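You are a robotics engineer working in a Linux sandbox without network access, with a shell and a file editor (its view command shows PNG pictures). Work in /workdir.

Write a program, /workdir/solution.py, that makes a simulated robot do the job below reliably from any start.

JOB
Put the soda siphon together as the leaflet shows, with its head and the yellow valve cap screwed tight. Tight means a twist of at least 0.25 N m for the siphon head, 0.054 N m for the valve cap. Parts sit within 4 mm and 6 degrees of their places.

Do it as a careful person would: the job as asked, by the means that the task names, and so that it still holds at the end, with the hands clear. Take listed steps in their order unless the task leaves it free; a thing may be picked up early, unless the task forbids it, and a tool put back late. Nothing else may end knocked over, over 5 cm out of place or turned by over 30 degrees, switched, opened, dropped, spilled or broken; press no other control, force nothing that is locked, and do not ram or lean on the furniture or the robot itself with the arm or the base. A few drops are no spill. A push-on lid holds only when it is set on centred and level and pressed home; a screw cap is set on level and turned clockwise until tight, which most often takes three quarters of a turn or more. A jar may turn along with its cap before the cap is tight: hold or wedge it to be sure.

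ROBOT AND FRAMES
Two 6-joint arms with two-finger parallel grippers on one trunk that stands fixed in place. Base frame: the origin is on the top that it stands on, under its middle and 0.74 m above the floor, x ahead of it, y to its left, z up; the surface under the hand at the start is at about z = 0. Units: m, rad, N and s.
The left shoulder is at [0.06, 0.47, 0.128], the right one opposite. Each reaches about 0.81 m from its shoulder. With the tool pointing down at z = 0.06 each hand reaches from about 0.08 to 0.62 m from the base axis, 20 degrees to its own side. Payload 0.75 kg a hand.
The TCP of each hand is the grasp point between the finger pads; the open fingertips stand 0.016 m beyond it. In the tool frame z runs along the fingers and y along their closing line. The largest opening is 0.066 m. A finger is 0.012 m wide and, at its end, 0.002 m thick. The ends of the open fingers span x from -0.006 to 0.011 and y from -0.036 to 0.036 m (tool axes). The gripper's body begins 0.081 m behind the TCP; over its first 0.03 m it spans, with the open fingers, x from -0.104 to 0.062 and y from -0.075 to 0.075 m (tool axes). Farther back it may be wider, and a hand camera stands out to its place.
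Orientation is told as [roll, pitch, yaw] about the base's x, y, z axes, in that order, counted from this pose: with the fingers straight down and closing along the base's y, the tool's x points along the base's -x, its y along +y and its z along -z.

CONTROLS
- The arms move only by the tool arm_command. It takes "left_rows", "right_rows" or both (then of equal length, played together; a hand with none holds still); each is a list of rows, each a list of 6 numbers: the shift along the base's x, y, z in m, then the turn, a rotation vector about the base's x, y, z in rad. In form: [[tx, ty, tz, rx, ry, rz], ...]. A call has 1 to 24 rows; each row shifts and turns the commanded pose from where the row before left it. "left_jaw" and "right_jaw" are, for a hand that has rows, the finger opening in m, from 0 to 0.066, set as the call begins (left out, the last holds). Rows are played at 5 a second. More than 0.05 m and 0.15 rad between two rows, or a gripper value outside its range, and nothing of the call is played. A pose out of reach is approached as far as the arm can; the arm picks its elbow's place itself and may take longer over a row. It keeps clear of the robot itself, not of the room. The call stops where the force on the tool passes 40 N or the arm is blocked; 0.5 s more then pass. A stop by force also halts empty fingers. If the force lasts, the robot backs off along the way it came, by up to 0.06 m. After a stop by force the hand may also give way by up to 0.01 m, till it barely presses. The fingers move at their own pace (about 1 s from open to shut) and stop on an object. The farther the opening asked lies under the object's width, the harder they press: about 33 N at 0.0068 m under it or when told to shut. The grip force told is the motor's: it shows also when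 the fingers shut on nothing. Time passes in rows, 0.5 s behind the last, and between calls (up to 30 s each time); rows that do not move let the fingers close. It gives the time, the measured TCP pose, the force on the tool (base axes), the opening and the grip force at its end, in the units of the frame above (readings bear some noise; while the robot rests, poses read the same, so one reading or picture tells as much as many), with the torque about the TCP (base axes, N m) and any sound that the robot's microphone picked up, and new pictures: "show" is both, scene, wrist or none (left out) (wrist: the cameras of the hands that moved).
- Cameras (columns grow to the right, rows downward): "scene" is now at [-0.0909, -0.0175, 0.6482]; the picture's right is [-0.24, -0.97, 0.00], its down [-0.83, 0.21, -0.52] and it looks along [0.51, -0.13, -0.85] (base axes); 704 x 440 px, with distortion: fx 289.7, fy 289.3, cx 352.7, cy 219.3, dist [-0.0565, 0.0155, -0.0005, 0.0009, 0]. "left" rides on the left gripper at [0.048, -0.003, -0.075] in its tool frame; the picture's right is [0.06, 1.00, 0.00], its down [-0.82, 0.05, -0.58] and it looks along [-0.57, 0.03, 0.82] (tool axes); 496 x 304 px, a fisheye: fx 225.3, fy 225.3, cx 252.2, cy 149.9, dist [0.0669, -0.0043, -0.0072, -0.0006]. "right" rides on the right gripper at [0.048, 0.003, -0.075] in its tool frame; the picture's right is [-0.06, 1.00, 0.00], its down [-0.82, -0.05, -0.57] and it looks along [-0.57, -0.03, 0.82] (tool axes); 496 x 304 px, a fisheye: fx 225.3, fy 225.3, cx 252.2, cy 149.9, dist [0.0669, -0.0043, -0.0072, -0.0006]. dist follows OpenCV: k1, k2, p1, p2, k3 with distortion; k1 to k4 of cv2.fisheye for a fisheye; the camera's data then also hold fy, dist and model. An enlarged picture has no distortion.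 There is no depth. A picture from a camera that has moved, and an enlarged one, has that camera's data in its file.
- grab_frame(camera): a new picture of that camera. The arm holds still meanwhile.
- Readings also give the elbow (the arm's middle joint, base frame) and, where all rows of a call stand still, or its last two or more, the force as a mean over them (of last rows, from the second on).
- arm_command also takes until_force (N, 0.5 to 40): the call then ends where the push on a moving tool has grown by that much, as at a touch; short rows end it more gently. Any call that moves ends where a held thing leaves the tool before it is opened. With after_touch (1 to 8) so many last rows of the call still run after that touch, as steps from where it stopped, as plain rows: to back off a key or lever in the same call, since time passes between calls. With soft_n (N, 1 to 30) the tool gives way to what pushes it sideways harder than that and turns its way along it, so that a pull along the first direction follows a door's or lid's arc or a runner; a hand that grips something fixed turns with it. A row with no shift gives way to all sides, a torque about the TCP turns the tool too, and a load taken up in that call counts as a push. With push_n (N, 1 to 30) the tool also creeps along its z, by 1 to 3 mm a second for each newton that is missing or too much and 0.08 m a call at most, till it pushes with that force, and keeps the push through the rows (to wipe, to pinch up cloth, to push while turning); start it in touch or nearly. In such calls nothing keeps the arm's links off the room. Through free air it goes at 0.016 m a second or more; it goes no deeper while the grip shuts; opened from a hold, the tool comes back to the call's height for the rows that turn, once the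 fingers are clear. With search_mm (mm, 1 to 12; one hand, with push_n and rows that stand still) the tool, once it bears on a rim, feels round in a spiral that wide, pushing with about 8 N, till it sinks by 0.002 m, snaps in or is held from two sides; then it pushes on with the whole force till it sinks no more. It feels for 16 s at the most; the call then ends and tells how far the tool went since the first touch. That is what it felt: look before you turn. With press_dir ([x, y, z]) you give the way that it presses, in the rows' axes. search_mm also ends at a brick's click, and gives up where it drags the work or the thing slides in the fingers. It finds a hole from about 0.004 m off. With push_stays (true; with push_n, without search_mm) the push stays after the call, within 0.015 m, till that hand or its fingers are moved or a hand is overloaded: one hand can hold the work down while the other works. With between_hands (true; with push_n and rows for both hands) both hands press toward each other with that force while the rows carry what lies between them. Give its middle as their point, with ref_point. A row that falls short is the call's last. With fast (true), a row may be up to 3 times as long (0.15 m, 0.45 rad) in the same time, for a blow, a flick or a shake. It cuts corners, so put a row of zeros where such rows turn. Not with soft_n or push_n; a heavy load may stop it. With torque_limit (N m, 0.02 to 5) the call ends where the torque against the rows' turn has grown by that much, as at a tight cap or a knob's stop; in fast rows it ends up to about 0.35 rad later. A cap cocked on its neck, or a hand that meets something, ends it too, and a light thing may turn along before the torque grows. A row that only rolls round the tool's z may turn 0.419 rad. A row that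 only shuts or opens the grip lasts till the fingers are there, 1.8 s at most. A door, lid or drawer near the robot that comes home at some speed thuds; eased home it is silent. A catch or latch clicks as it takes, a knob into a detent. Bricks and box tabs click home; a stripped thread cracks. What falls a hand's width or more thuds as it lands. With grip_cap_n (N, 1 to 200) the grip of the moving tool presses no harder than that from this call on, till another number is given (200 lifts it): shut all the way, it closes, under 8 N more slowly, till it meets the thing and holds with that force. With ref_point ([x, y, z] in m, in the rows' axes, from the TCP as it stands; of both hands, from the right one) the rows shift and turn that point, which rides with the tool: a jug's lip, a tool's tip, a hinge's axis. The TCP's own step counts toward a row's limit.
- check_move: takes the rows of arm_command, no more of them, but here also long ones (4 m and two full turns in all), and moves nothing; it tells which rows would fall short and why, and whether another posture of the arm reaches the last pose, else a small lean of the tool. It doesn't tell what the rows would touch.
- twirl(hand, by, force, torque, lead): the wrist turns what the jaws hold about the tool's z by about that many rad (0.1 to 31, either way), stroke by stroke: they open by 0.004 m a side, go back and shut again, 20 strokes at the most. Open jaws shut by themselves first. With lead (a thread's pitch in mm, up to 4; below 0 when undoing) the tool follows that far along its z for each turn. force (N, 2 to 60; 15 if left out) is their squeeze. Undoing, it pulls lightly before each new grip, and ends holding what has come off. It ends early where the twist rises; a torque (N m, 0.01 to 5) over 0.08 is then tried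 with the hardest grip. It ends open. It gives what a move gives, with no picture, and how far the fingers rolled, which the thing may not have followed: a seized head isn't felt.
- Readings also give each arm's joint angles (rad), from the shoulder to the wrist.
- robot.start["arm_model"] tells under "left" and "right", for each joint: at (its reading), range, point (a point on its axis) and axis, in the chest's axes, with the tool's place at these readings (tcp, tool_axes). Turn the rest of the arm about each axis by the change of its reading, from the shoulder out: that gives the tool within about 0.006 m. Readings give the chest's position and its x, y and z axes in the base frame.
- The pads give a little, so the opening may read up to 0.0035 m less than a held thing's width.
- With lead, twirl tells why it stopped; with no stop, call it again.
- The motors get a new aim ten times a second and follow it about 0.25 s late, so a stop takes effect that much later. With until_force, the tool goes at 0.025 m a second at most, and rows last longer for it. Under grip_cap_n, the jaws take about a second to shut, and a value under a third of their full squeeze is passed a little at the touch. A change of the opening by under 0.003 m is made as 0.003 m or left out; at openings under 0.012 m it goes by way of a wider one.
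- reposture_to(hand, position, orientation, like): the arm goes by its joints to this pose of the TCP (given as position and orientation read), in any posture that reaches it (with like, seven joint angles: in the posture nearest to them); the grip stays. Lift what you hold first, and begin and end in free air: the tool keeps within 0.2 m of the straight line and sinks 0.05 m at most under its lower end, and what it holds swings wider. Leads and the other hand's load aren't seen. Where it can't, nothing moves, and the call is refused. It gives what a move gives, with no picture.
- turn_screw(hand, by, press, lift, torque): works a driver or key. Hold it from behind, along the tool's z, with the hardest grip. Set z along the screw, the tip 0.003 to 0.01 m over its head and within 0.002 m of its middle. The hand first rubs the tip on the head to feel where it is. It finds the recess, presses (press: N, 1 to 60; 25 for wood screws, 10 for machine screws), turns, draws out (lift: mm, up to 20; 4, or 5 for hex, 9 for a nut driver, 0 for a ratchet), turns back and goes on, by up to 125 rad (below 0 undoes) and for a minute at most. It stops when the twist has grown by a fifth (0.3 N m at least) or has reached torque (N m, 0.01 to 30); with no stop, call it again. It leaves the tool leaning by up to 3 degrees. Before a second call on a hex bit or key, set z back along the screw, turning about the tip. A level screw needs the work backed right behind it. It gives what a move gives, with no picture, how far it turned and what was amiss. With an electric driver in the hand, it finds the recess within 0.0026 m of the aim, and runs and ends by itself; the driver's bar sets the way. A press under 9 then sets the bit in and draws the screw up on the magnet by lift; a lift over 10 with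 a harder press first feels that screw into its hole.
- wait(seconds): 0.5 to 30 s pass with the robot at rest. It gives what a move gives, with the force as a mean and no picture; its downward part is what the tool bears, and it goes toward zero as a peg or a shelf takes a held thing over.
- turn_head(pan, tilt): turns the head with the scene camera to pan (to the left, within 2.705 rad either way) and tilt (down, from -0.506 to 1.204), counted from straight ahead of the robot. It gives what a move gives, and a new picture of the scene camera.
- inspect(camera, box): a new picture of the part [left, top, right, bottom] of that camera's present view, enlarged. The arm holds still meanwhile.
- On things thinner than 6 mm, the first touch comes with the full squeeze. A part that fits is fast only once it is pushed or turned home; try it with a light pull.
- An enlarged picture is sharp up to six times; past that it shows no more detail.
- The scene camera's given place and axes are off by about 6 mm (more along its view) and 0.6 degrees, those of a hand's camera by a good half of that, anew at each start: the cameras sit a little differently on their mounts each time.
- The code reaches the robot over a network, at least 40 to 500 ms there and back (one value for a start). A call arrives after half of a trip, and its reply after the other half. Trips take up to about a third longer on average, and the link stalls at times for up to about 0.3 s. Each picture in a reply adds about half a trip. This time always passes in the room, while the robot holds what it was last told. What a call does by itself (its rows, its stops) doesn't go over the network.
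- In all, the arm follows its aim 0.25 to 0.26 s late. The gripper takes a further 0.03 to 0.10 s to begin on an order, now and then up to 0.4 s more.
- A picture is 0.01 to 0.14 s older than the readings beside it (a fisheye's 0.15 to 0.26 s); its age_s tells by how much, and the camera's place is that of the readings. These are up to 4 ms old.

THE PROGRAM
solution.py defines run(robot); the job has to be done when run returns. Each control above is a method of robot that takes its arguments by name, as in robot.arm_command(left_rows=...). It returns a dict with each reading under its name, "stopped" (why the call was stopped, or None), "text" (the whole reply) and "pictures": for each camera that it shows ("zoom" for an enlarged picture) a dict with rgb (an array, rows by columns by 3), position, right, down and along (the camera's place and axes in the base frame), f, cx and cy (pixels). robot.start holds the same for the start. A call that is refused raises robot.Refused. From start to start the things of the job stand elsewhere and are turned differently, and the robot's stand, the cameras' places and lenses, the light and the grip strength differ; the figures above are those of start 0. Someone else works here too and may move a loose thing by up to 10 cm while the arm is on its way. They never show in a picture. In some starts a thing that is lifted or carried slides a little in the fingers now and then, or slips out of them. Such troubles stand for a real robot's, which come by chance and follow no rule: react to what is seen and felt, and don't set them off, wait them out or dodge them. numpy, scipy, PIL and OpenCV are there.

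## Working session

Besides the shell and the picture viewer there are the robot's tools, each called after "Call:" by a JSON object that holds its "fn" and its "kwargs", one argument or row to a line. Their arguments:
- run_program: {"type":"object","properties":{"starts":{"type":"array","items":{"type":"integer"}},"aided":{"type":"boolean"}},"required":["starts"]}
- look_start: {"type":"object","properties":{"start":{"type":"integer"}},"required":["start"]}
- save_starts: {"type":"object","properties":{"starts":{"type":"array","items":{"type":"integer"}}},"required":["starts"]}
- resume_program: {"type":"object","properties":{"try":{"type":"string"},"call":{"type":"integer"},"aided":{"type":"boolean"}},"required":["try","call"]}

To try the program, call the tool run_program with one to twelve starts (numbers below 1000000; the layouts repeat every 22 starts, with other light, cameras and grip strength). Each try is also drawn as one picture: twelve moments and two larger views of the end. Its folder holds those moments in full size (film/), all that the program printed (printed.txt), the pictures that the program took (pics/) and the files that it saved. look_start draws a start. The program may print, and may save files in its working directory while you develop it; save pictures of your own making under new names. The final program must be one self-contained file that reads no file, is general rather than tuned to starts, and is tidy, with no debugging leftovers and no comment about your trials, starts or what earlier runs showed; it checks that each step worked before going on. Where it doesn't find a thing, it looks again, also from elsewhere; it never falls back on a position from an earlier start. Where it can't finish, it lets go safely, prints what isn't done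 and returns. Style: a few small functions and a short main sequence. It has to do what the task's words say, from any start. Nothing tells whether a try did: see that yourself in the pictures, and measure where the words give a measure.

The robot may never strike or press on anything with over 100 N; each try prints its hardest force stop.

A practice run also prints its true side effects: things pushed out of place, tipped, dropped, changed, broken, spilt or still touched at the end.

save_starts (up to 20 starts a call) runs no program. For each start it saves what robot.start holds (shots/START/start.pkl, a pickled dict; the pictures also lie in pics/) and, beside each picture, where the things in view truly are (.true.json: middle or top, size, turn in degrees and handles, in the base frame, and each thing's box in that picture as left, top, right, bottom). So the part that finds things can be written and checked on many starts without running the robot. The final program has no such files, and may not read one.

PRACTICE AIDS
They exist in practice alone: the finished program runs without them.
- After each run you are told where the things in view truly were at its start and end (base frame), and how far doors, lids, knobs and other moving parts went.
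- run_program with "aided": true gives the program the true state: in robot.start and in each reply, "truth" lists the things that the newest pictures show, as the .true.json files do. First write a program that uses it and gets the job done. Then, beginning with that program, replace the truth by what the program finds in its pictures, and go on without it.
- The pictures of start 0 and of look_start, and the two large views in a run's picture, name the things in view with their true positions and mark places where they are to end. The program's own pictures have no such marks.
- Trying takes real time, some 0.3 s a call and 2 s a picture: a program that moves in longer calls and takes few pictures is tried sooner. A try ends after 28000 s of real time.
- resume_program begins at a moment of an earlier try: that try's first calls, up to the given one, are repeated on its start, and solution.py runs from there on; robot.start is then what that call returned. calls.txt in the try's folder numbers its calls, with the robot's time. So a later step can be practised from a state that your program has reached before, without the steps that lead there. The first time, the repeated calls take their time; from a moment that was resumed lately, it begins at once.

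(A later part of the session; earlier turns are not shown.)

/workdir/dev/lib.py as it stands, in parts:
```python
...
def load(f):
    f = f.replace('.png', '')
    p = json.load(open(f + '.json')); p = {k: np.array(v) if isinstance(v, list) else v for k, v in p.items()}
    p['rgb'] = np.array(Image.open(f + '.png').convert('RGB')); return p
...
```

```bash
cd /workdir; cat src/d_cell.py
```

```text
# ---------------------------------------------------------------- the things of the job

class Thing(Body):
    """A part. It stands at the height `level`, or rides on a parent (a hand or the bottle) at the pose `local`."""

    def __init__(self, name, shape, balls, level=0., sunk=-1.):
        super().__init__(shape, None, sunk)
        self.name, self.balls, self.level, self.parent, self.local = name, np.array(balls, float), level, None, None

    def attach(self, parent):
        self.parent, self.local = parent, parent and parent.pose.inv() @ self.pose

    def follow(self):
        if self.parent:
            self.pose = self.parent.pose @ self.local

    def join(self, part):
        """Makes a part that sits on this thing a piece of it."""
        part.attach(self)
        self.shape = Joined(self.shape, part.shape, part.local)
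        self.balls = np.vstack([self.balls, placed(part.local, part.balls)/MM])

    def upright(self, position):
        return Pose(self.pose.moved(turn=arc(self.pose.z, Z)).R, position)

    def prior(self, doubt):
        if self.parent or self.level is None:
            return self.pose, spread(0.03*doubt, 0.3*doubt)
        return self.upright([*self.pose.p[:2], self.level]), np.diag(np.array([4*MM, 4*MM, 0.3*MM, 0.004, 0.004, 0.3])**2)


def column(heights, radius):
    return [(0, 0, z, radius) for z in heights]


def siphon_parts():
    """Bottle, sleeve, ring, tube, head and cap, in mm; heights count from the face that a part rests on."""
    bottle = Shape([(0, 0), (46, 0, 'cs'), (46, 15, 'cs'), (46, 134.5, 's'), (42, 146, 's'), (35.3, 154, 's'),
                    (22, 172, 's'), (18.6, 180, 's'), (18.5, 186, 'cs'), (18.5, 209), (19, 209, 's'), (19, 220),
                    (18, 222, 'c'), (15, 222, 'c'), (13.5, 220.5, 'c'), (13.5, 170), (0, 170)])
    sleeve = Shape([(9.4, -50), (11.8, -50), (12.8, -49, 'cs'), (12.8, 0), (17.5, 0, 'cs'), (17.5, 5, 'c'),
                    (10.6, 5, 'c'), (9.4, 3.8, 'c'), (9.4, -50)])
    ring = Shape([(4.7, -6), (8.7, -6), (8.7, 0), (17.5, 0, 'cs'), (17.5, 8, 'c'), (6.2, 8, 'c'), (4.7, 6.5, 'c'), (4.7, -6)])
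    tube = Shape([(0, -190.5), (4, -190.5, 'cs'), (4, 0), (9, 0, 'cs'), (8.9, 13.5, 'c'), (2.5, 13.5, 'c'), (0, 13.5)])
    head = Shape([(19.5, 0), (24.8, 0, 'cs'), (24.8, 29.2, 'c'), (21.5, 29.2, 'cs'), (21.5, 45, 'c'), (20.1, 52, 'o'),
                  (10.9, 60, 'c'), (4.9, 60, 's'), (4.9, 69.8), (3.9, 71, 'c'), (0, 71), (0, 42), (19.5, 42)],
                 lines=[[(x, side*y, z), (x2, side*y, z2)] for side in (1, -1)
                        for x, x2, y, z, z2 in ((22, 40, 6.9, 52.5, 49.5), (-24, -34, 5.3, 45, 44))],
                 solids=[[*product([19], (-6.6, 6.6), (48, 52.6)), *product([57], (-6.6, 6.6), (42, 46.2))],
                         [*product((-20, -42), (-4.9, 4.9), [44]), *product((-20, -42), (-3, 3), (40, 48))]])
    cap = Shape([(5, 0), (10, 0, 'cs'), (9.75, 16.4, 'c'), (9, 18), (0, 18), (0, 14), (5, 14)])
    return [Thing('bottle', bottle, column((40, 80, 120), 48) + column((160,), 32) + column((190, 210), 20)),
            Thing('neck sleeve', sleeve, column((-5,), 18) + column((-35,), 15), 0.056, -0.022),
            Thing('sealing ring', ring, column((4,), 18), 0.034, 0.),
            Thing('riser tube', tube, column(range(5, -190, -21), 10), 0.1965, -0.1625),
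            Thing('siphon head', head, column((22, 50), 25) + [(42, 0, 46, 16), (-44, 0, 38, 18)]),
            Thing('valve cap', cap, column((10,), 12))]


# ---------------------------------------------------------------- seeing and moving in the cell

SURE = 0.5
WIDE, FAIR, CLOSE = 1., 0.35, 0.18
FIXTURES = np.array([(0.01, 0, 0, 0.055), *((0.01 - 0.2*z, 0, z, 0.035) for z in np.arange(0.05, 0.6, 0.05)),
                     (0.06, 0.47, 0, 0.09), (0.06, -0.47, 0, 0.09), (0.06, 0.47, 0.1, 0.06), (0.06, -0.47, 0.1, 0.06),
                     *((0.27 + 0.5*z, y, z, 0.03) for y in np.arange(-0.65, -0.09, 0.05) for z in np.arange(0, 0.26, 0.05))])


def squeeze(margin, enough):
    return np.sum(np.maximum(1 - np.asarray(margin)/enough, 0)**2)


class Cell:
    """The robot and what is known of the things before it."""

    def __init__(self, robot):
        self.robot, self.things = robot, siphon_parts()
        self.bottle = self.things[0]
        self.left, self.right = self.arms = Arm(robot, 'left'), Arm(robot, 'right')
        self.scene = Camera(robot, 'scene', robot.turn_head(pan=0., tilt=1.15)['pictures']['scene'])

    def observe(self, cameras, things, points, radius, doubt):
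        """Looks at the points with each camera, and makes all poses agree with where the things show.

        doubt tells how far off the poses may be, as a share of the worst. Gives the things that were seen."""
        reply, matches = self.robot.wait(seconds=0.5), []
        priors = {self.scene: (self.scene.pose, spread(0.006, 0.01)*doubt**4)}
        for arm in self.arms:
            arm.read(reply)
            priors[arm.camera] = arm.camera.pose, arm.camera_doubt()*doubt**2
        for view in filter(None, [camera.zoom(np.array(points), radius + 0.025*doubt) for camera in cameras]):
            for thing in things:
                lean = (0.03 + 0.06*doubt)*(2 if thing.parent else 1)
                hits, match = search(view, thing, self.blockers(view.eye, thing), 0.025*doubt, lean)
                if hits > SURE:
                    priors.setdefault(thing, thing.prior(doubt))
                    matches = merge(matches, match._replace(body=thing), priors)
                    for other in set(self.things) - set(priors):
                        other.follow()
        for thing in things:
            thing.attach(thing.parent)
        for arm in self.arms:
            arm.believe_camera()
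        return [match.body for match in matches]

    def blockers(self, camera, thing):
        """What may hide the thing from the camera."""
        hands = [body for arm in self.arms for body in arm.blockers()[:2 if arm.camera is camera else None]]
        return hands + [other for other in self.things if other is not thing and other.pose]

    def other(self, arm):
        return self.left if arm is self.right else self.right

    def obstacles(self, arm, ignore=(), with_other=True):
        other = self.other(arm)
        things = [placed(t.pose, t.balls) for t in self.things if t.pose and t not in (arm.load, *ignore)]
        return np.vstack([FIXTURES, *things, *[other.balls(other.joints)]*with_other])

    def strain(self, arm, q, obstacles):
        """How near a posture comes to obstacles, the table and the joints' limits."""
        balls = arm.balls(q)
        gaps = (norm(balls[:, None, :3] - obstacles[:, :3]) - obstacles[:, 3]).min(1) - balls[:, 3]
        floor = balls[:10, 2] - balls[:10, 3] - 0.02
        room = np.minimum(q - arm.offset - LIMITS[0], LIMITS[1] - q + arm.offset)
        return squeeze(gaps, 0.03) + squeeze(floor, 0.03) + 2*squeeze(room, 0.15) + 4*squeeze(q[2] - 0.2, 0.8)

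    def awkward(self, arm, pose, obstacles):
        """How ill a tool pose is suited for fine work."""
        q = arm.solve(pose)
        beyond = norm(arm.frames(q)[-1].p - pose.p)
        return self.strain(arm, q, obstacles) + 3*squeeze(q[4], 0.6) + 0.02*q[3]**2 + 500*beyond

    def travel(self, arm, goal, ignore=()):
        """Goes up, over and down to a pose, at the height that keeps best clear of everything."""
        end, obstacles, routes = arm.solve(goal), self.obstacles(arm, ignore), []
        for height in (0., 0.14, 0.2, 0.26, 0.29, 0.32, 0.36, 0.4, 0.46):
            up = arm.line(arm.joints, arm.pose.moved(max(height - arm.pose.p[2], 0)*Z), 0.03)
            down = arm.line(end, goal.moved(max(height - goal.p[2], 0)*Z), 0.03)
            swing = down[-1] - up[-1]
            over = up[-1] + np.outer(eased(np.abs(swing) @ [12, 12, 8, 6, 6, 4]), swing)
            route = np.vstack([up, over, down[-2::-1], end])
            routes.append((sum(self.strain(arm, q, obstacles) + 0.02 for q in route), route))
        arm.follow(min(routes, key=lambda route: route[0])[1])
        if norm(arm.pose.p - goal.p) > 0.02:
            raise Setback(f'the {arm.side} arm does not reach its place')

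    def park(self, arm):
        self.travel(arm, Pose(tool_axes(0, -0.1), [0.27, 0.45, 0.27] if arm is self.left else [0.22, -0.45, 0.33]))
```

```bash
cd /workdir; cat src/e_job.py; cat src/t1.py; cat src/debug.py; cat build.sh
```

```text
# ---------------------------------------------------------------- the steps of the job

# Where the pads (a point of the tool frame) take a part (a height on its axis), how wide it is there, how hard they
# may press, and the tilts of the tool that suit; then the height of the part's seat on the part below it, and how
# far over that seat the two first meet.
Handling = namedtuple('Handling', 'pad height width force tilts seat entry')
HANDLING = {
    'bottle': Handling((0, 0, 0.006), 0.195, 0.037, 200, (-1.57, -1.65, -1.5), 0., 0.),
    'neck sleeve': Handling((0.002, 0, 0.009), 0.0025, 0.035, 200, (0.6, 0.5, 0.7, 0.8, 0.9), 0.222, 0.05),
    'sealing ring': Handling((0.0035, 0, 0.012), 0.006, 0.034, 8, (0.5, 0.6, 0.7, 0.8), 0.005, 0.006),
    'riser tube': Handling((0.002, 0, 0.009), 0.007, 0.018, 200, (0.9, 0.8, 0.7, 1.0, 1.1, 1.2, 1.3), 0.008, 0.1905),
    'siphon head': Handling((0, 0, 0.012), 0.014, 0.0496, 200, (0.,), 0.209, 0.04),
    'valve cap': Handling((0, 0, 0.012), 0.008, 0.02, 15, (0.,), 0.061, 0.01)}
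SPINS = np.radians(np.arange(0, 360, 10))


def grip_pose(part, spin, tilt):
    """The tool's pose in the part's frame."""
    how, axes = HANDLING[part.name], tool_axes(spin, tilt)
    return Pose(axes, how.height*Z - axes @ how.pad)


def backed(pose, distance):
    return pose.moved(distance*(0.2*Z - pose.z))


def seat_of(cell, part, below):
    """Where a part's foot belongs."""
    return cell.bottle.pose((below.local or Pose())(HANDLING[part.name].seat*Z))


def placing(cell, arm, part, below, grip, obstacles):
    """The best way round to hold a part over its seat: its cost, and the part's pose on the seat."""
    seats = [Pose(rotation(spin*Z), seat_of(cell, part, below)) for spin in SPINS]
    lifts = 0.01, HANDLING[part.name].entry + 0.015
    costs = [sum(cell.awkward(arm, seat.moved(lift*Z) @ grip, obstacles) for lift in lifts) for seat in seats]
    return min(costs), seats[np.argmin(costs)]


def choose_grip(cell, arms, part, below):
    """The arm and the grip that suit best both for taking a part and for setting it on its seat."""
    options = []
    for arm, (rank, tilt) in product(arms, enumerate(HANDLING[part.name].tilts)):
        obstacles = cell.obstacles(arm, [part], len(arms) == 1)
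        later = placing(cell, arm, part, below, grip_pose(part, 0, tilt), obstacles)[0] if below else 0
        for spin in SPINS:
            grip, askew = grip_pose(part, spin, tilt), 8*np.sin(spin)**2*len(part.shape.lines)
            pose = part.pose @ grip
            cost = sum(cell.awkward(arm, p, obstacles) for p in (pose, backed(pose, 0.06), pose.moved(0.03*Z)))
            options.append((cost + later + askew + 0.1*rank, arm, grip))
    return min(options, key=lambda option: option[0])[1:]


def look_at(cell, arm, part, doubt):
    heights = HANDLING[part.name].height, part.shape.height - 0.015
    return cell.observe([arm.camera], [part], part.pose(np.outer(heights, Z)), 0.033, doubt)


def grasp(cell, arm, part, grip):
    """Closes in on a part under the hand's camera and takes hold of it."""
    how = HANDLING[part.name]
    arm.jaws(min(OPEN, how.width + 0.026))
    cell.travel(arm, backed(part.pose @ grip, 0.06))
    for back, doubt in ((0.025, WIDE), (0., FAIR), (0., CLOSE)):
        if not look_at(cell, arm, part, doubt):
            raise Setback(f'the {part.name} is not where it was seen')
        (arm.move if back else arm.glide)(backed(part.pose @ grip, back))
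    arm.jaws(0., grip_cap_n=how.force)
    if abs(arm.width + 0.0015 - how.width) > 0.005:
        raise Setback(f'the fingers missed the {part.name}')


def pick(cell, arm, part, grip):
    grasp(cell, arm, part, grip)
    part.attach(arm)
    if part.name == 'sealing ring':
        part.squash = np.eye(3) - (1 - (arm.width + 0.0004)/0.035)*np.outer(part.local.R[1], part.local.R[1])
    depth = max(0, part.sunk - part.shape.corners[:, 1].min())
    arm.load, part.sunk = part, -1.
    arm.glide(arm.pose.moved((depth + 0.008)*Z), step=5*MM)
    look_at(cell, arm, part, FAIR)


def line_up(cell, arm, part, below, lift, doubt):
    """Looks from all sides; gives the tool's pose, and the point to steer, for the part at lift over its seat."""
    how, cameras = HANDLING[part.name], [arm.camera, cell.other(arm).camera, cell.scene]
    mouth = seat_of(cell, part, below) + max(how.entry + part.shape.corners[:, 1].min(), 0)*Z
    cell.observe(cameras, [cell.bottle, part], [mouth - 0.015*Z, mouth + 0.025*Z], 0.035, doubt)
    goal = part.upright(seat_of(cell, part, below) + lift*Z) @ part.local.inv()
    return goal, part.local(-min(how.entry, lift)*Z)


def watch(cell, arm, hand):
    """Sets an arm's camera to look at the bottle's neck from the side, clear of the other hand at that pose."""
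    other = cell.other(arm)
    obstacles = np.vstack([cell.obstacles(arm), other.balls(other.solve(hand))])
    poses = [Pose(tool_axes(spin, 0.7), cell.bottle.pose.p + 0.28*Z - 0.12*rotation(spin*Z) @ X) for spin in SPINS]
    cell.travel(arm, min(poses, key=lambda pose: cell.awkward(arm, pose, obstacles) + 0.3*abs(pose.z @ hand.z - 0.5)))
    cell.observe([arm.camera], [cell.bottle], cell.bottle.pose([0.2*Z]), 0.05, WIDE)


def stack(cell, part, below):
    how = HANDLING[part.name]
    arm, grip = choose_grip(cell, cell.arms, part, below)
    cell.park(cell.other(arm))
    pick(cell, arm, part, grip)
    grip = part.local.inv()
    seat = placing(cell, arm, part, below, grip, cell.obstacles(arm, [part], False))[1]
    watch(cell, cell.other(arm), seat @ grip)
    cell.travel(arm, seat.moved((how.entry + 0.03)*Z) @ grip)
    arm.move(line_up(cell, arm, part, below, how.entry + 0.015, WIDE)[0])
    arm.glide(*line_up(cell, arm, part, below, how.entry + 0.008, FAIR))
    for lift in [*np.arange(how.entry - 0.012, 0.02, -0.055), 0.007 if how.entry > 0.01 else 0.002]:
        arm.glide(*line_up(cell, arm, part, below, lift, CLOSE), step=(3 if how.entry - lift < 0.02 else 6)*MM)
    line_up(cell, arm, part, below, lift, CLOSE)
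    arm.jaws(how.width + 0.016)
    arm.load, part.squash = None, np.eye(3)
    part.pose = part.upright(seat_of(cell, part, below))
    part.attach(cell.bottle)
    arm.move(backed(arm.pose, 0.04))
    cell.observe([cell.other(arm).camera, arm.camera], [cell.bottle, part], part.pose([-0.01*Z]), 0.04, FAIR)
    cell.bottle.join(part)
    cell.things.remove(part)


def run(robot):
    cell = Cell(robot)
    for arm in cell.arms:
        arm.move(Pose(DOWN, arm.pose.p - 0.03*X + 0.03*np.sign(arm.shoulder[1])*Y), 0.02)
        cell.park(arm)
        arm.calibrate()
    robot.grab_frame(camera='scene')
    for t in cell.things:
        e = DBG['truth'][NAMES.get(t.name, t.name)]
        t.pose = Pose(rotation(np.radians(e['yaw'] + 90)*Z), [*e['centre'][:2], t.level])
    bottle, sleeve, ring, tube, head, cap = cell.things
    cell.observe([cell.scene], [bottle], bottle.pose([[0,0,.03],[0,0,.2]]), 0.04, WIDE)
    for part, below in ((sleeve, bottle), (ring, sleeve), (tube, ring))[:NSTACK]:
        say('=====', part.name)
        cell.observe([cell.scene], [part], part.pose([0*Z]), 0.04, 0.5)
        stack(cell, part, below)
    L, R = cell.arms
    say('===== hold')
    cell.park(R)
    grasp(cell, L, bottle, choose_grip(cell, [L], bottle, None)[1])
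    def screwtest(part, below, tight, step):
        how = HANDLING[part.name]
        cell.observe([cell.scene], [part], part.pose([0.02*Z]), 0.05, 0.5)
        pick(cell, R, part, choose_grip(cell, [R], part, below)[1])
        grip = part.local.inv()
        q = R.solve(Pose(p=seat_of(cell, part, below) + (how.entry + 0.015)*Z) @ grip); q[5] = -2.7
        over = R.frames(q)[-1]
        if part is head:
            ob = cell.obstacles(R)
            cell.travel(R, min([over @ Pose(p=[-0.02, y, 0]) for y in (-0.07, 0.07)], key=lambda p: cell.awkward(R, p, ob) + norm(p.p - R.shoulder)))
            look_at(cell, R, bottle, WIDE); look_at(cell, R, part, FAIR)
            R.move(over)
        else:
            cell.travel(R, over)
            look_at(cell, R, bottle, WIDE)
        R.glide(*line_up(cell, R, part, below, how.entry + 0.005, FAIR))
        if how.entry > 0.02: R.glide(*line_up(cell, R, part, below, 0.018, CLOSE))
        R.glide(*line_up(cell, R, part, below, -0.003, CLOSE), step=2*MM, give=6*MM)
        line_up(cell, R, part, below, 0, CLOSE)
        n = 0
        T = DBG['truth']; e = np.subtract(T[part.name]['centre'], T['siphon bottle']['centre'])[:2]
        if norm(e) > 0.008: raise Setback('off %s' % e)
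        while R.q[5] < 2.8:
            lag = R.aim[5] - R.q[5]
            R.send([R.aim + [0, 0, 0, 0, 0, step if lag < 0.02 else 0.015]], show='none'); n += 1
            T = {t['name']: t for t in robot.grab_frame(camera='left')['truth']}.get(part.name) if n % 5 == 0 else None
            say(f"q6 {R.q[5]:.3f} lag {R.aim[5]-R.q[5]:.3f} T {R.reply['right_wrist_torque']} F {R.reply['right_force']} p {(R.pose.p*1e3).round(1)} LT {R.reply['left_wrist_torque'][2]}", T and (T['centre'], T['yaw'], T['tilt']) or '')
            if R.aim[5] - R.q[5] > tight: break
        line_up(cell, R, part, below, 0, FAIR)
        R.jaws(OPEN); R.load = None; part.attach(bottle)
        R.move(R.pose.moved(0.04*Z))
        cell.observe([L.camera, R.camera], [bottle, part], part.pose([0*Z]), 0.04, FAIR)
        bottle.join(part); cell.things.remove(part)
        cell.park(R)
    say('===== head')
    screwtest(head, bottle, 0.05, 0.1)
    say('===== cap')
    screwtest(cap, head, 0.022, 0.1)

NSTACK = 0



# ================================================================ DEBUG
import pickle, time, os, traceback
np.set_printoptions(precision=2, suppress=True, linewidth=200)
CASES = []
LOG, DBG = [], dict(n=0, truth={}, t=0, f=open('log.txt', 'w', buffering=1))
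NAMES = {'bottle': 'siphon bottle'}
def say(*a): print(f"[{DBG['n']:3d} {DBG['t']:5.0f}s]", *a, file=DBG['f'])
class Rec:
    def __init__(s, robot):
        s.robot, s.start, s.Refused = robot, robot.start, robot.Refused; s.note(robot.start)
    def note(s, r):
        for t in r.get('truth') or []: DBG['truth'][t['name']] = dict(t, n=DBG['n'])
        DBG['t'] = r.get('time', DBG['t'])
    def __getattr__(s, name):
        if name.startswith('__'): raise AttributeError(name)
        def f(**k):
            DBG['n'] += 1
            r = getattr(s.robot, name)(**k); s.note(r)
            LOG.append((name, k, {a: b for a, b in r.items() if a != 'pictures'}))
            extra = [l[:230] for l in r['text'].split('\n') if l and not l.startswith(('left_', 'right_', 'chest', 'head pan', 'time', 'truth')) and 'joints allow' not in l]
            if name not in ('inspect', 'turn_head', 'grab_frame') and (extra or r['stopped']): say('   !!', name, r['stopped'], extra)
            return r
        return f
    def __reduce__(s): return (str, ('robot',))
def tru(thing):
    t = DBG['truth'].get(NAMES.get(thing.name, thing.name))
    return t and f"true {np.array(t['centre'])*1e3} z{t['foot_top_z']} tilt {t['tilt']} yaw {t['yaw']} @{t['n']}"
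def est(thing):
    z = thing.shape.corners[:, 1]
    return f"{thing.name} est {np.round(thing.pose([0, 0, (z.min()+z.max())/2])*1e3, 1)} tilt {np.degrees(arc(Z, thing.pose.z))[:2]}"
def draw(view, body, blockers, name, text):
    im = (255*(view.rgb/255.)**0.7).astype(np.uint8)[..., ::-1].copy()
    m = view.match(body, blockers, 2); px = view.project(body.pose(m.points))
    for p, e, c in zip(px, misfit(m), m.weights):
        cv2.circle(im, tuple(int(v) for v in np.round(p*16)), 16, (0, 255, 0) if abs(e) < 1.2 and c > .2 else (255, 0, 255), -1, cv2.LINE_AA, 4)
    cv2.putText(im, text, (3, 16), 0, 0.55, (0, 255, 255), 2)
    cv2.imwrite(name, im, [cv2.IMWRITE_JPEG_QUALITY, 85])
_search = search
def search(view, body, blockers, doubt, lean):
    DBG['deep'] = DBG.get('deep', 0) + 1
    try: hits, m = _search(view, body, blockers, doubt, lean)
    finally: DBG['deep'] -= 1
    if DBG['deep']: return hits, m
    CASES.append((DBG['n'], view.eye.name, view.eye.pose, copy(body), [Body(b.shape, b.pose) for b in blockers], doubt, lean, hits, m and m.body.pose))
    CASES[-1][3].parent = None
    name = getattr(body, 'name', 'fingers').split()[-1]
    d = norm(m.body.pose(m.points.mean(0)) - body.pose(m.points.mean(0)))*1e3 if m and len(m.points) else -1
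    DBG.setdefault('seen', []).append(f"{view.eye.name[0]}.{name} {hits:.2f}/{m and len(m.points)} d{d:.1f}")
    draw(view, m.body if m else body, blockers, f"o{DBG['n']:03d}_{view.eye.name}_{name}.jpg", f"{DBG['n']} {view.eye.name} {name} {hits:.2f}")
    return hits, m
_merge = merge
def merge(matches, match, priors):
    r = _merge(matches, match, priors)
    if len(r) == len(matches): DBG['seen'][-1] += ' ODDS'
    else: DBG['seen'][-1] += ' r%.1f' % max(np.average(misfit(m)**2, weights=m.weights)**.5 for m in r)
    return r
def mid(thing):
    if thing.name == 'bottle': return thing.pose([0, 0, .111])*1e3
    z = thing.shape.corners[:, 1]; return thing.pose([0, 0, (z.min()+z.max())/2])*1e3
_observe = Cell.observe
def observe(self, cameras, things, *a, **k):
    DBG['seen'] = []; r = _observe(self, cameras, things, *a, **k); s = ''
    for t in things:
        T = DBG['truth'].get(NAMES.get(t.name, t.name)); B = DBG['truth'].get('siphon bottle')
        if t is self.bottle and len(things) > 1: continue
        s += f" | {t.name.split()[-1]} rel {np.round(mid(t) - self.bottle.pose.p*1e3, 1)} tilt {np.degrees(arc(Z, t.pose.z))[:2].round(1)}"
        if T and B: s += f" true {np.array(T['centre'])*1e3 - np.array(B['centre'])*[1e3, 1e3, 0]} {T['tilt']} y{T['yaw']}"
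    say('  see', ', '.join(DBG['seen']), s, *[f'off{np.degrees(a.offset).round(1)}' for a in self.arms if a.camera is cameras[0]])
    return r
Cell.observe = observe
_follow, _glide = Arm.follow, Arm.glide
def follow(self, path):
    start = self.pose
    try: _follow(self, path)
    finally:
        goal = self.frames(path[-1])[-1]; e = self.pose - goal
        say(f"{self.side} move by {((goal.p-start.p)*1e3).round(0)} to {(goal.p*1e3).round(0)} err {(e[:3]*1e3).round(1)} {np.degrees(e[3:]).round(1)} q {self.q} w {self.width}")
_drive = Arm.drive
def drive(self, aims):
    _drive(self, aims); DBG.setdefault('trace', []).append((self.pose, 0))
Arm.drive = drive
def glide(self, goal, point=np.zeros(3), *a, **k):
    DBG['trace'] = []; start = self.pose(point); ok = _glide(self, goal, point, *a, **k)
    e = np.array([p(point) - goal(point) for p, _ in DBG['trace']]).reshape(-1, 3)*1e3; al = unit(goal(point) - start)
    side = norm(e - np.outer(e @ al, al))
    say(f"{self.side} glide by {((goal(point)-start)*1e3).round(1)} err {((self.pose(point)-goal(point))*1e3).round(1)} {np.degrees((self.pose-goal)[3:]).round(1)} left {' '.join(f'{v:.0f}' for v in -e @ al)} side {' '.join(f'{v:.1f}' for v in side)} F {self.reply[self.side+'_force']} w {self.width}")
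    return ok
Arm.follow, Arm.glide = follow, glide
_jaws = Arm.jaws
def jaws(self, opening, **k):
    _jaws(self, opening, **k); say(self.side, 'jaws', opening, k, '->', self.width, self.reply[self.side + '_gripper_force'])
Arm.jaws = jaws
def checkpoint(cell, name):
    say('==== checkpoint', name, 'call', DBG['n'])
    pickle.dump(cell.__dict__, open(f'cp_{name}.pkl', 'wb')) if False else None
_run = run
def run(robot):
    try: _run(Rec(robot))
    except Exception: say(traceback.format_exc()); print(traceback.format_exc()[-600:])
    finally:
        pickle.dump(LOG, open('log.pkl', 'wb'))
        P = lambda p: p and (p.R, p.p)
        pickle.dump([dict(n=n, cam=c, eye=P(e), name=getattr(b, 'name', 'fingers'), pose=P(b.pose), sunk=b.sunk, squash=b.squash, height=b.shape.height, doubt=d, lean=l, hits=h, found=P(f), fingers=[P(x.pose) for x in bl if isinstance(x.shape, Hull)]) for n, c, e, b, bl, d, l, h, f in CASES], open('cases.pkl', 'wb'))
#!/bin/bash
# build.sh main-part [debug...] -> solution.py
cd /workdir; cat src/a_geom.py src/b_vision.py src/c_arm.py src/d_cell.py "$@" > solution.py; python3 -m py_compile solution.py && wc -l solution.py
```

```bash
cd /workdir; cat src/t2.py; ls runs; ls dev; cat dev/lib.py dev/cases.py
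```

```text
def run(robot):
    cell = Cell(robot); L = cell.left
    L.move(Pose(DOWN, L.pose.p - 0.03*X + 0.03*Y), 0.02)
    cell.travel(L, Pose(tool_axes(-1.45, 0.7), [0.09, -0.03, 0.33]))
    def row(x=0, y=0, z=0, rx=0): return [x*1e-3, y*1e-3, z*1e-3, rx, 0, 0]
    kinds = dict(A=lambda s, a: ([row(1.5*s)], {}), rot=lambda s, a: ([row(1.5*s, rx=0.01*a)], {}), tinyrot=lambda s, a: ([row(1.5*s, rx=0.0005*a)], {}),
                 small=lambda s, a: ([row(0.5*s)], {}), y3=lambda s, a: ([row(1.5*s, 3*a)], {}), z3=lambda s, a: ([row(1.5*s, 0, 3*a)], {}),
                 until=lambda s, a: ([row(1.5*s)], dict(until_force=30)), big=lambda s, a: ([row(4*s)], {}), A2=lambda s, a: ([row(1.5*s)], {}))
    s = 1
    for name, kind in kinds.items():
        robot.arm_command(left_rows=[row(5*s)]); xs, c = [], 0
        for i in range(30):
            rows, k = kind(s, (-1)**i); c += rows[0][0]
            r = robot.arm_command(left_rows=rows, **k)
            xs.append((r['left_position'][0] - c)*1e3)
        xs = np.array(xs); xs -= np.polyval(np.polyfit(range(30), xs, 1), range(30))
        say(name, xs.round(1), 'sd', xs.std().round(2), 'step sd', np.diff(xs).std().round(2))
        s = -s
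003_start3
004_start3
005_start3
006_start0
006_start1
006_start10
006_start11
006_start12
006_start2
006_start4
006_start5
006_start6
006_start7
006_start8
006_start9
007_start3
008_start3
009_start3
010_start3
011_start3
012_start3
013_start3
014_start3
015_start3
an1.py
an2.py
an3.py
an4.py
base0.py
c1.py
capfit.py
cases.py
e1.py
e2.py
e3.py
fingerfit.py
gt.pkl
h1.py
headfit.py
kin.py
lib.py
plan.py
ringfit.py
robust.py
shapefit.py
shapes0.py
simarm.py
tools.py
vis.py
import pickle, json, glob, os, time, sys
for f in ('a_geom','b_vision','c_arm','d_cell'): exec(open(f'/workdir/src/{f}.py').read())
from PIL import Image
np.set_printoptions(precision=1, suppress=True, linewidth=220)
class Fake:
    def __init__(s, k): s.start = pickle.load(open(f'/workdir/shots/{k%22}/start.pkl','rb'))
def load(f):
    f = f.replace('.png', '')
    p = json.load(open(f + '.json')); p = {k: np.array(v) if isinstance(v, list) else v for k, v in p.items()}
    p['rgb'] = np.array(Image.open(f + '.png').convert('RGB')); return p
def trace(run, side):
    arm = Arm(Fake(int(run.split('start')[-1])), side); cmd = arm.frames(arm.aim)[-1]; out = []; aim = arm.aim
    for i, (n, k, r) in enumerate(pickle.load(open(run + '/log.pkl', 'rb'))):
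        if side + '_position' not in r: continue
        rows = k.get(side + '_rows', [])
        for row in rows: cmd = cmd.moved(np.array(row[:3]), row[3:])
        arm.read(r); aim = arm.solve(cmd, arm.q)
        tau = -arm.jacobian(arm.q, arm.pose.p).T @ np.r_[r[side+'_force'], r[side+'_wrist_torque']]
        out.append((i + 1, r['time'], len(rows), aim, arm.q.copy(), tau))
    return out
exec(open('/workdir/dev/lib.py').read())
class Eye:
    def __init__(s,name,pose): s.name,s.pose=name,pose
PARTS={t.name:t for t in siphon_parts()}
def assembly(height):
    b,*rest=siphon_parts(); b.pose=Pose()
    zs=dict(zip([t.name for t in rest],(.222,.227,.235,.209,.270)))
    for t in rest:
        if zs[t.name]+t.shape.height<=height+.003 and height>.2225: t.pose=Pose(p=zs[t.name]*Z); b.join(t)
    return b
def cases(run):
    LOG=pickle.load(open(run+'/log.pkl','rb')); zooms=sorted(glob.glob(run+'/pics/*_zoom.png'),key=lambda f:int(f.split('/')[-1].split('_')[0]))
    idx=[(i+1,k['camera']) for i,(n,k,r) in enumerate(LOG) if n=='inspect']; assert len(idx)==len(zooms),(len(idx),len(zooms))
    for c in pickle.load(open(run+'/cases.pkl','rb')):
        if c['name']=='fingers': continue
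        c['file']=[f for (n,cam),f in zip(idx,zooms) if n<=c['n'] and cam==c['cam']][-1]; c['run']=run
        yield c
def setup(c):
    v=View(load(c['file']),Eye(c['cam'],Pose(*c['eye']))); t=assembly(c['height']) if c['name']=='bottle' else copy(PARTS[c['name']])
    t.pose,t.sunk,t.squash=Pose(*c['pose']),c['sunk'],c['squash']
    F=[Pose(*p) for p in c['fingers']]; own={'left':0,'right':1}.get(c['cam']); bl=[]; per=1 if len(F)<=6 else 4
    for a in (0,1):
        bl+=[Body(h,F.pop(0)) for h in FINGER_HULLS]
        if a!=own: bl+=[Body(h,F[0]) for h in HAND_HULLS]; F=F[per:]
    return v,t,bl
def overlay(v,b,bl,text='',size=None):
    im=(255*(v.rgb/255.)**0.7).astype(np.uint8)[...,::-1].copy(); g=max(1,.22*MM/v.scale(b)); m=v.match(b,bl,round(2*g))
    for p,e,c in zip(v.project(b.pose(m.points)),misfit(m),m.weights): cv2.circle(im,tuple(int(a) for a in np.round(p*16)),20,(0,255,0) if abs(e)<1.2*g and c>.2 else (255,0,255),-1,cv2.LINE_AA,4)
    cv2.putText(im,text,(3,20),0,0.7,(0,255,255),2); return im
def sheet(ims,cols,size=330,out='/workdir/v/m.png'):
    W=np.zeros((size*((len(ims)+cols-1)//cols),size*cols,3),np.uint8)
    for k,i in enumerate(ims):
        s=size/max(i.shape[:2]); i=cv2.resize(i,None,fx=s,fy=s,interpolation=cv2.INTER_AREA)[:size,:size]; W[k//cols*size:,k%cols*size:][:i.shape[0],:i.shape[1]]=i
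    cv2.imwrite(out,W)
```

View /workdir/start0/pics/000_scene.png

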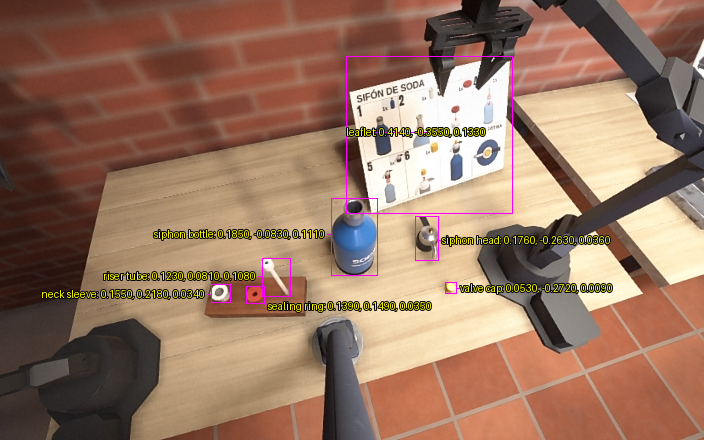

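```bash
cd /workdir; ls runs/015_start3 | grep -v '^o' ; cat runs/015_start3/printed.txt | tail -20; grep -n "q6" runs/015_start3/log.txt | awk 'NR%6==1' | cut -c1-200; tail -12 runs/015_start3/log.txt | cut -c1-330
```

```text
calls.txt
cases.pkl
film
film.png
log.pkl
log.txt
pics
printed.txt
solution.py
45:[129   218s] q6 -2.605 lag 0.002 T [-0.14, 0.0, 0.04] F [1.1, 4.0, 8.1] p [162.1 -54.9 241.7] LT -0.1 
51:[136   223s] q6 -2.003 lag 0.000 T [0.26, -0.07, 0.08] F [0.2, -1.5, -3.4] p [162.4 -56.  241.4] LT -0.06 
57:[143   229s] q6 -1.406 lag 0.003 T [0.35, -0.07, 0.09] F [-1.2, -8.9, -5.9] p [162.6 -56.4 241.2] LT -0.03 
63:[150   234s] q6 -0.805 lag 0.002 T [0.27, -0.28, 0.09] F [-1.8, -9.7, -7.7] p [161.7 -56.6 241.2] LT -0.03 
69:[158   240s] q6 -0.204 lag 0.002 T [0.1, -0.25, 0.07] F [-2.1, -7.0, -4.4] p [161.5 -56.7 240.8] LT 0.03 ([0.163, -0.053, 0.249], 178.0, 0)
75:[165   246s] q6 0.394 lag 0.003 T [-0.16, -0.26, 0.06] F [-2.1, -4.6, -0.6] p [160.8 -56.3 240.7] LT -0.02 
81:[172   252s] q6 0.994 lag 0.003 T [-0.18, -0.02, 0.02] F [-0.9, -2.5, -1.1] p [160.2 -55.7 240.6] LT 0.05 
87:[179   258s] q6 1.586 lag 0.011 T [0.24, -0.06, 0.04] F [-1.7, -0.6, -1.6] p [160.2 -54.7 239.9] LT 0.03 
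93:[186   264s] q6 2.184 lag 0.013 T [-0.11, -0.07, 0.04] F [0.9, 6.0, 9.5] p [160.8 -53.8 239.9] LT 0.03 
99:[194   269s] q6 2.788 lag 0.009 T [-0.23, -0.08, 0.05] F [1.9, 6.6, 10.1] p [161.5 -53.7 239.4] LT -0.07 ([0.163, -0.056, 0.248], 6.0, 0)
130:[281   415s] q6 -2.186 lag 0.012 T [0.27, 0.01, 0.02] F [-4.6, -11.6, -11.8] p [166.  -52.8 298.1] LT 0.04 ([0.164, -0.054, 0.286], -98.0, 0)
136:[288   420s] q6 -1.588 lag 0.014 T [0.32, -0.05, 0.04] F [-3.8, -10.7, -7.2] p [166.5 -52.9 298.3] LT 0.22 
142:[295   426s] q6 -0.988 lag 0.014 T [0.34, -0.15, 0.07] F [-2.8, -8.7, -6.1] p [167.1 -53.  298.3] LT 0.08 
148:[302   431s] q6 -0.381 lag 0.007 T [0.16, -0.16, 0.01] F [-3.8, -11.4, -6.6] p [166.7 -52.9 298.4] LT -0.08 
154:[309   437s] q6 0.215 lag 0.011 T [0.0, -0.01, 0.02] F [-1.9, -1.9, 0.6] p [165.8 -52.7 298. ] LT -0.16 
160:[317   442s] q6 0.817 lag 0.009 T [0.23, -0.03, -0.02] F [-5.1, -12.0, -11.5] p [165.5 -52.2 298.2] LT -0.04 ([0.167, -0.053, 0.286], 90.0, 1)
166:[324   448s] q6 1.411 lag 0.014 T [-0.17, 0.11, 0.07] F [2.4, 10.3, 13.9] p [165.5 -51.8 297.3] LT -0.07 
172:[331   454s] q6 2.013 lag 0.012 T [0.23, -0.07, 0.07] F [-3.9, -5.7, -4.5] p [165.3 -51.5 296.9] LT -0.08 
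178:[338   459s] q6 2.612 lag 0.014 T [0.09, -0.09, 0.04] F [-1.5, -3.8, -2.4] p [166.1 -51.4 297. ] LT -0.15 
[333   455s] q6 2.215 lag 0.010 T [-0.01, -0.02, 0.07] F [1.5, 5.1, 8.0] p [165.6 -51.4 296.7] LT 0.02 
[335   456s] q6 2.316 lag 0.010 T [0.19, -0.11, 0.06] F [-2.7, -3.3, -3.0] p [165.7 -51.4 296.8] LT -0.17 ([0.166, -0.053, 0.286], 7.0, 1)
[336   457s] q6 2.411 lag 0.015 T [0.03, -0.13, 0.04] F [-3.3, -2.7, -3.0] p [165.8 -51.4 296.8] LT -0.12 
[337   458s] q6 2.516 lag 0.010 T [-0.01, -0.08, 0.07] F [-2.0, -0.6, -0.5] p [166.  -51.4 297. ] LT -0.1 
[338   459s] q6 2.612 lag 0.014 T [0.09, -0.09, 0.04] F [-1.5, -3.8, -2.4] p [166.1 -51.4 297. ] LT -0.15 
[339   460s] q6 2.713 lag 0.012 T [0.31, -0.16, 0.04] F [-4.2, -7.3, -9.6] p [166.2 -51.4 297.1] LT -0.19 
[341   461s] q6 2.810 lag 0.016 T [0.26, -0.16, 0.03] F [-2.8, -2.4, -4.1] p [166.3 -51.4 297. ] LT -0.14 ([0.167, -0.053, 0.285], -22.0, 1)
[344   462s]   see r.bottle 0.76/184 d1.8 r0.5, r.cap 0.36/52 d4.1, s.bottle 0.80/294 d2.2 r0.5, s.cap 0.26/32 d7.6  | cap rel [  2.1   1.6 285. ] tilt [1.5 8.1] true [  2.   2. 285.] 1 y-22.0 off[ 0.5 -1.2  1.6  2.7 -3.  -2.5]
[345   469s] right jaws 0.066 {} -> 0.066 0.0
[346   473s] right move by [-1. -3. 37.] to [167. -55. 334.] err [10.3 53.7  6.9] [16.7 -3.2 -1.9] q [1.26 0.61 0.26 0.1  2.13 2.87] w 0.066
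[348   474s]   see r.bottle 0.79/312 d1.0 r0.6, r.cap 0.54/54 d8.5 r0.6  | cap rel [  0.1  -4.  277. ] tilt [5.3 1.4] true [  0.   1. 285.] 0 y-21.0 off[ 1.3 -0.3  0.2 -2.9  1.1 -1. ]
[354   506s] right move by [  44. -451.  -13.] to [ 220. -450.  330.] err [ 2.6  3.5 -7.3] [-0.1 -0.3  0.2] q [ 0.12 -0.51  1.71 -0.04  2.08  0.18] w 0.066
```

```bash
cd /workdir; cat dev/capfit.py | head -40; python3 - <<'E'
import json
print(json.dumps(json.load(open('/workdir/shots/3/pics/000_scene.true.json')))[:2500])
E
```

```text
exec(open('/workdir/dev/cases.py').read())
C=[(c,*setup(c)) for c in cases('runs/015_start3') if 'cap' in c['name'] and c['n'] in (211,218,221,237,248,257)]
def mk(r,f,rt):
    return Shape([(5,0),(r,0,'cs'),*[(rt-f+f*np.cos(a),18-f+f*np.sin(a),'o') for a in (0,.5,1,np.pi/2)],(0,18),(0,14),(5,14)])
for r,rt in ((9.85,9.85),(9.85,9.6),(9.85,10)):
  for f in (0.8,1.3,1.8,2.3):
    o=f'{r} {rt} {f}: '
    for c,v,t,bl in C:
        b=copy(t); b.shape=mk(r,f,rt); b.pose=Pose(p=Pose(*c['found']).p); p0=b.pose.p
        for i in range(2): h,m=fit(v,b,bl,spread(.01,.001))
        o+=f"{h:.2f} {np.sqrt(np.mean(np.minimum(misfit(m)**2,2))):.2f} z{b.pose.p[2]*1e3:.1f} | "
    print(o)
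{"time_s": 0.0, "things": [{"name": "siphon bottle", "centre": [0.163, -0.055, 0.111], "size": [0.093, 0.093, 0.222], "yaw": -79.0, "tilt": 0, "foot_top_z": [0.0, 0.222], "box": [320, 183, 371, 267]}, {"name": "neck sleeve", "centre": [0.212, 0.254, 0.034], "size": [0.035, 0.035, 0.055], "yaw": -98.0, "tilt": 0, "foot_top_z": [0.006, 0.061], "box": [182, 239, 203, 258]}, {"name": "sealing ring", "centre": [0.202, 0.185, 0.035], "size": [0.035, 0.035, 0.014], "yaw": -98.0, "tilt": 0, "foot_top_z": [0.028, 0.042], "box": [220, 239, 238, 257]}, {"name": "riser tube", "centre": [0.192, 0.116, 0.108], "size": [0.018, 0.018, 0.204], "yaw": -98.0, "tilt": 0, "foot_top_z": [0.006, 0.21], "box": [229, 199, 266, 248]}, {"name": "siphon head", "centre": [0.164, -0.209, 0.036], "size": [0.05, 0.115, 0.071], "yaw": -104.0, "tilt": 0, "foot_top_z": [0.0, 0.071], "box": [403, 200, 428, 251]}, {"name": "valve cap", "centre": [0.19, -0.327, 0.009], "size": [0.02, 0.02, 0.018], "yaw": -119.0, "tilt": 0, "foot_top_z": [0.0, 0.018], "box": [455, 203, 466, 214]}, {"name": "leaflet", "centre": [0.378, -0.386, 0.133], "size": [0.42, 0.193, 0.265], "yaw": -99.0, "tilt": 0, "foot_top_z": [0.0, 0.265], "box": [368, 27, 584, 179]}, {"name": "drying block", "centre": [0.202, 0.185, 0.017], "size": [0.21, 0.08, 0.034], "yaw": -98.0, "tilt": 0, "foot_top_z": [0.0, 0.034], "box": [177, 228, 283, 277]}]}
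```

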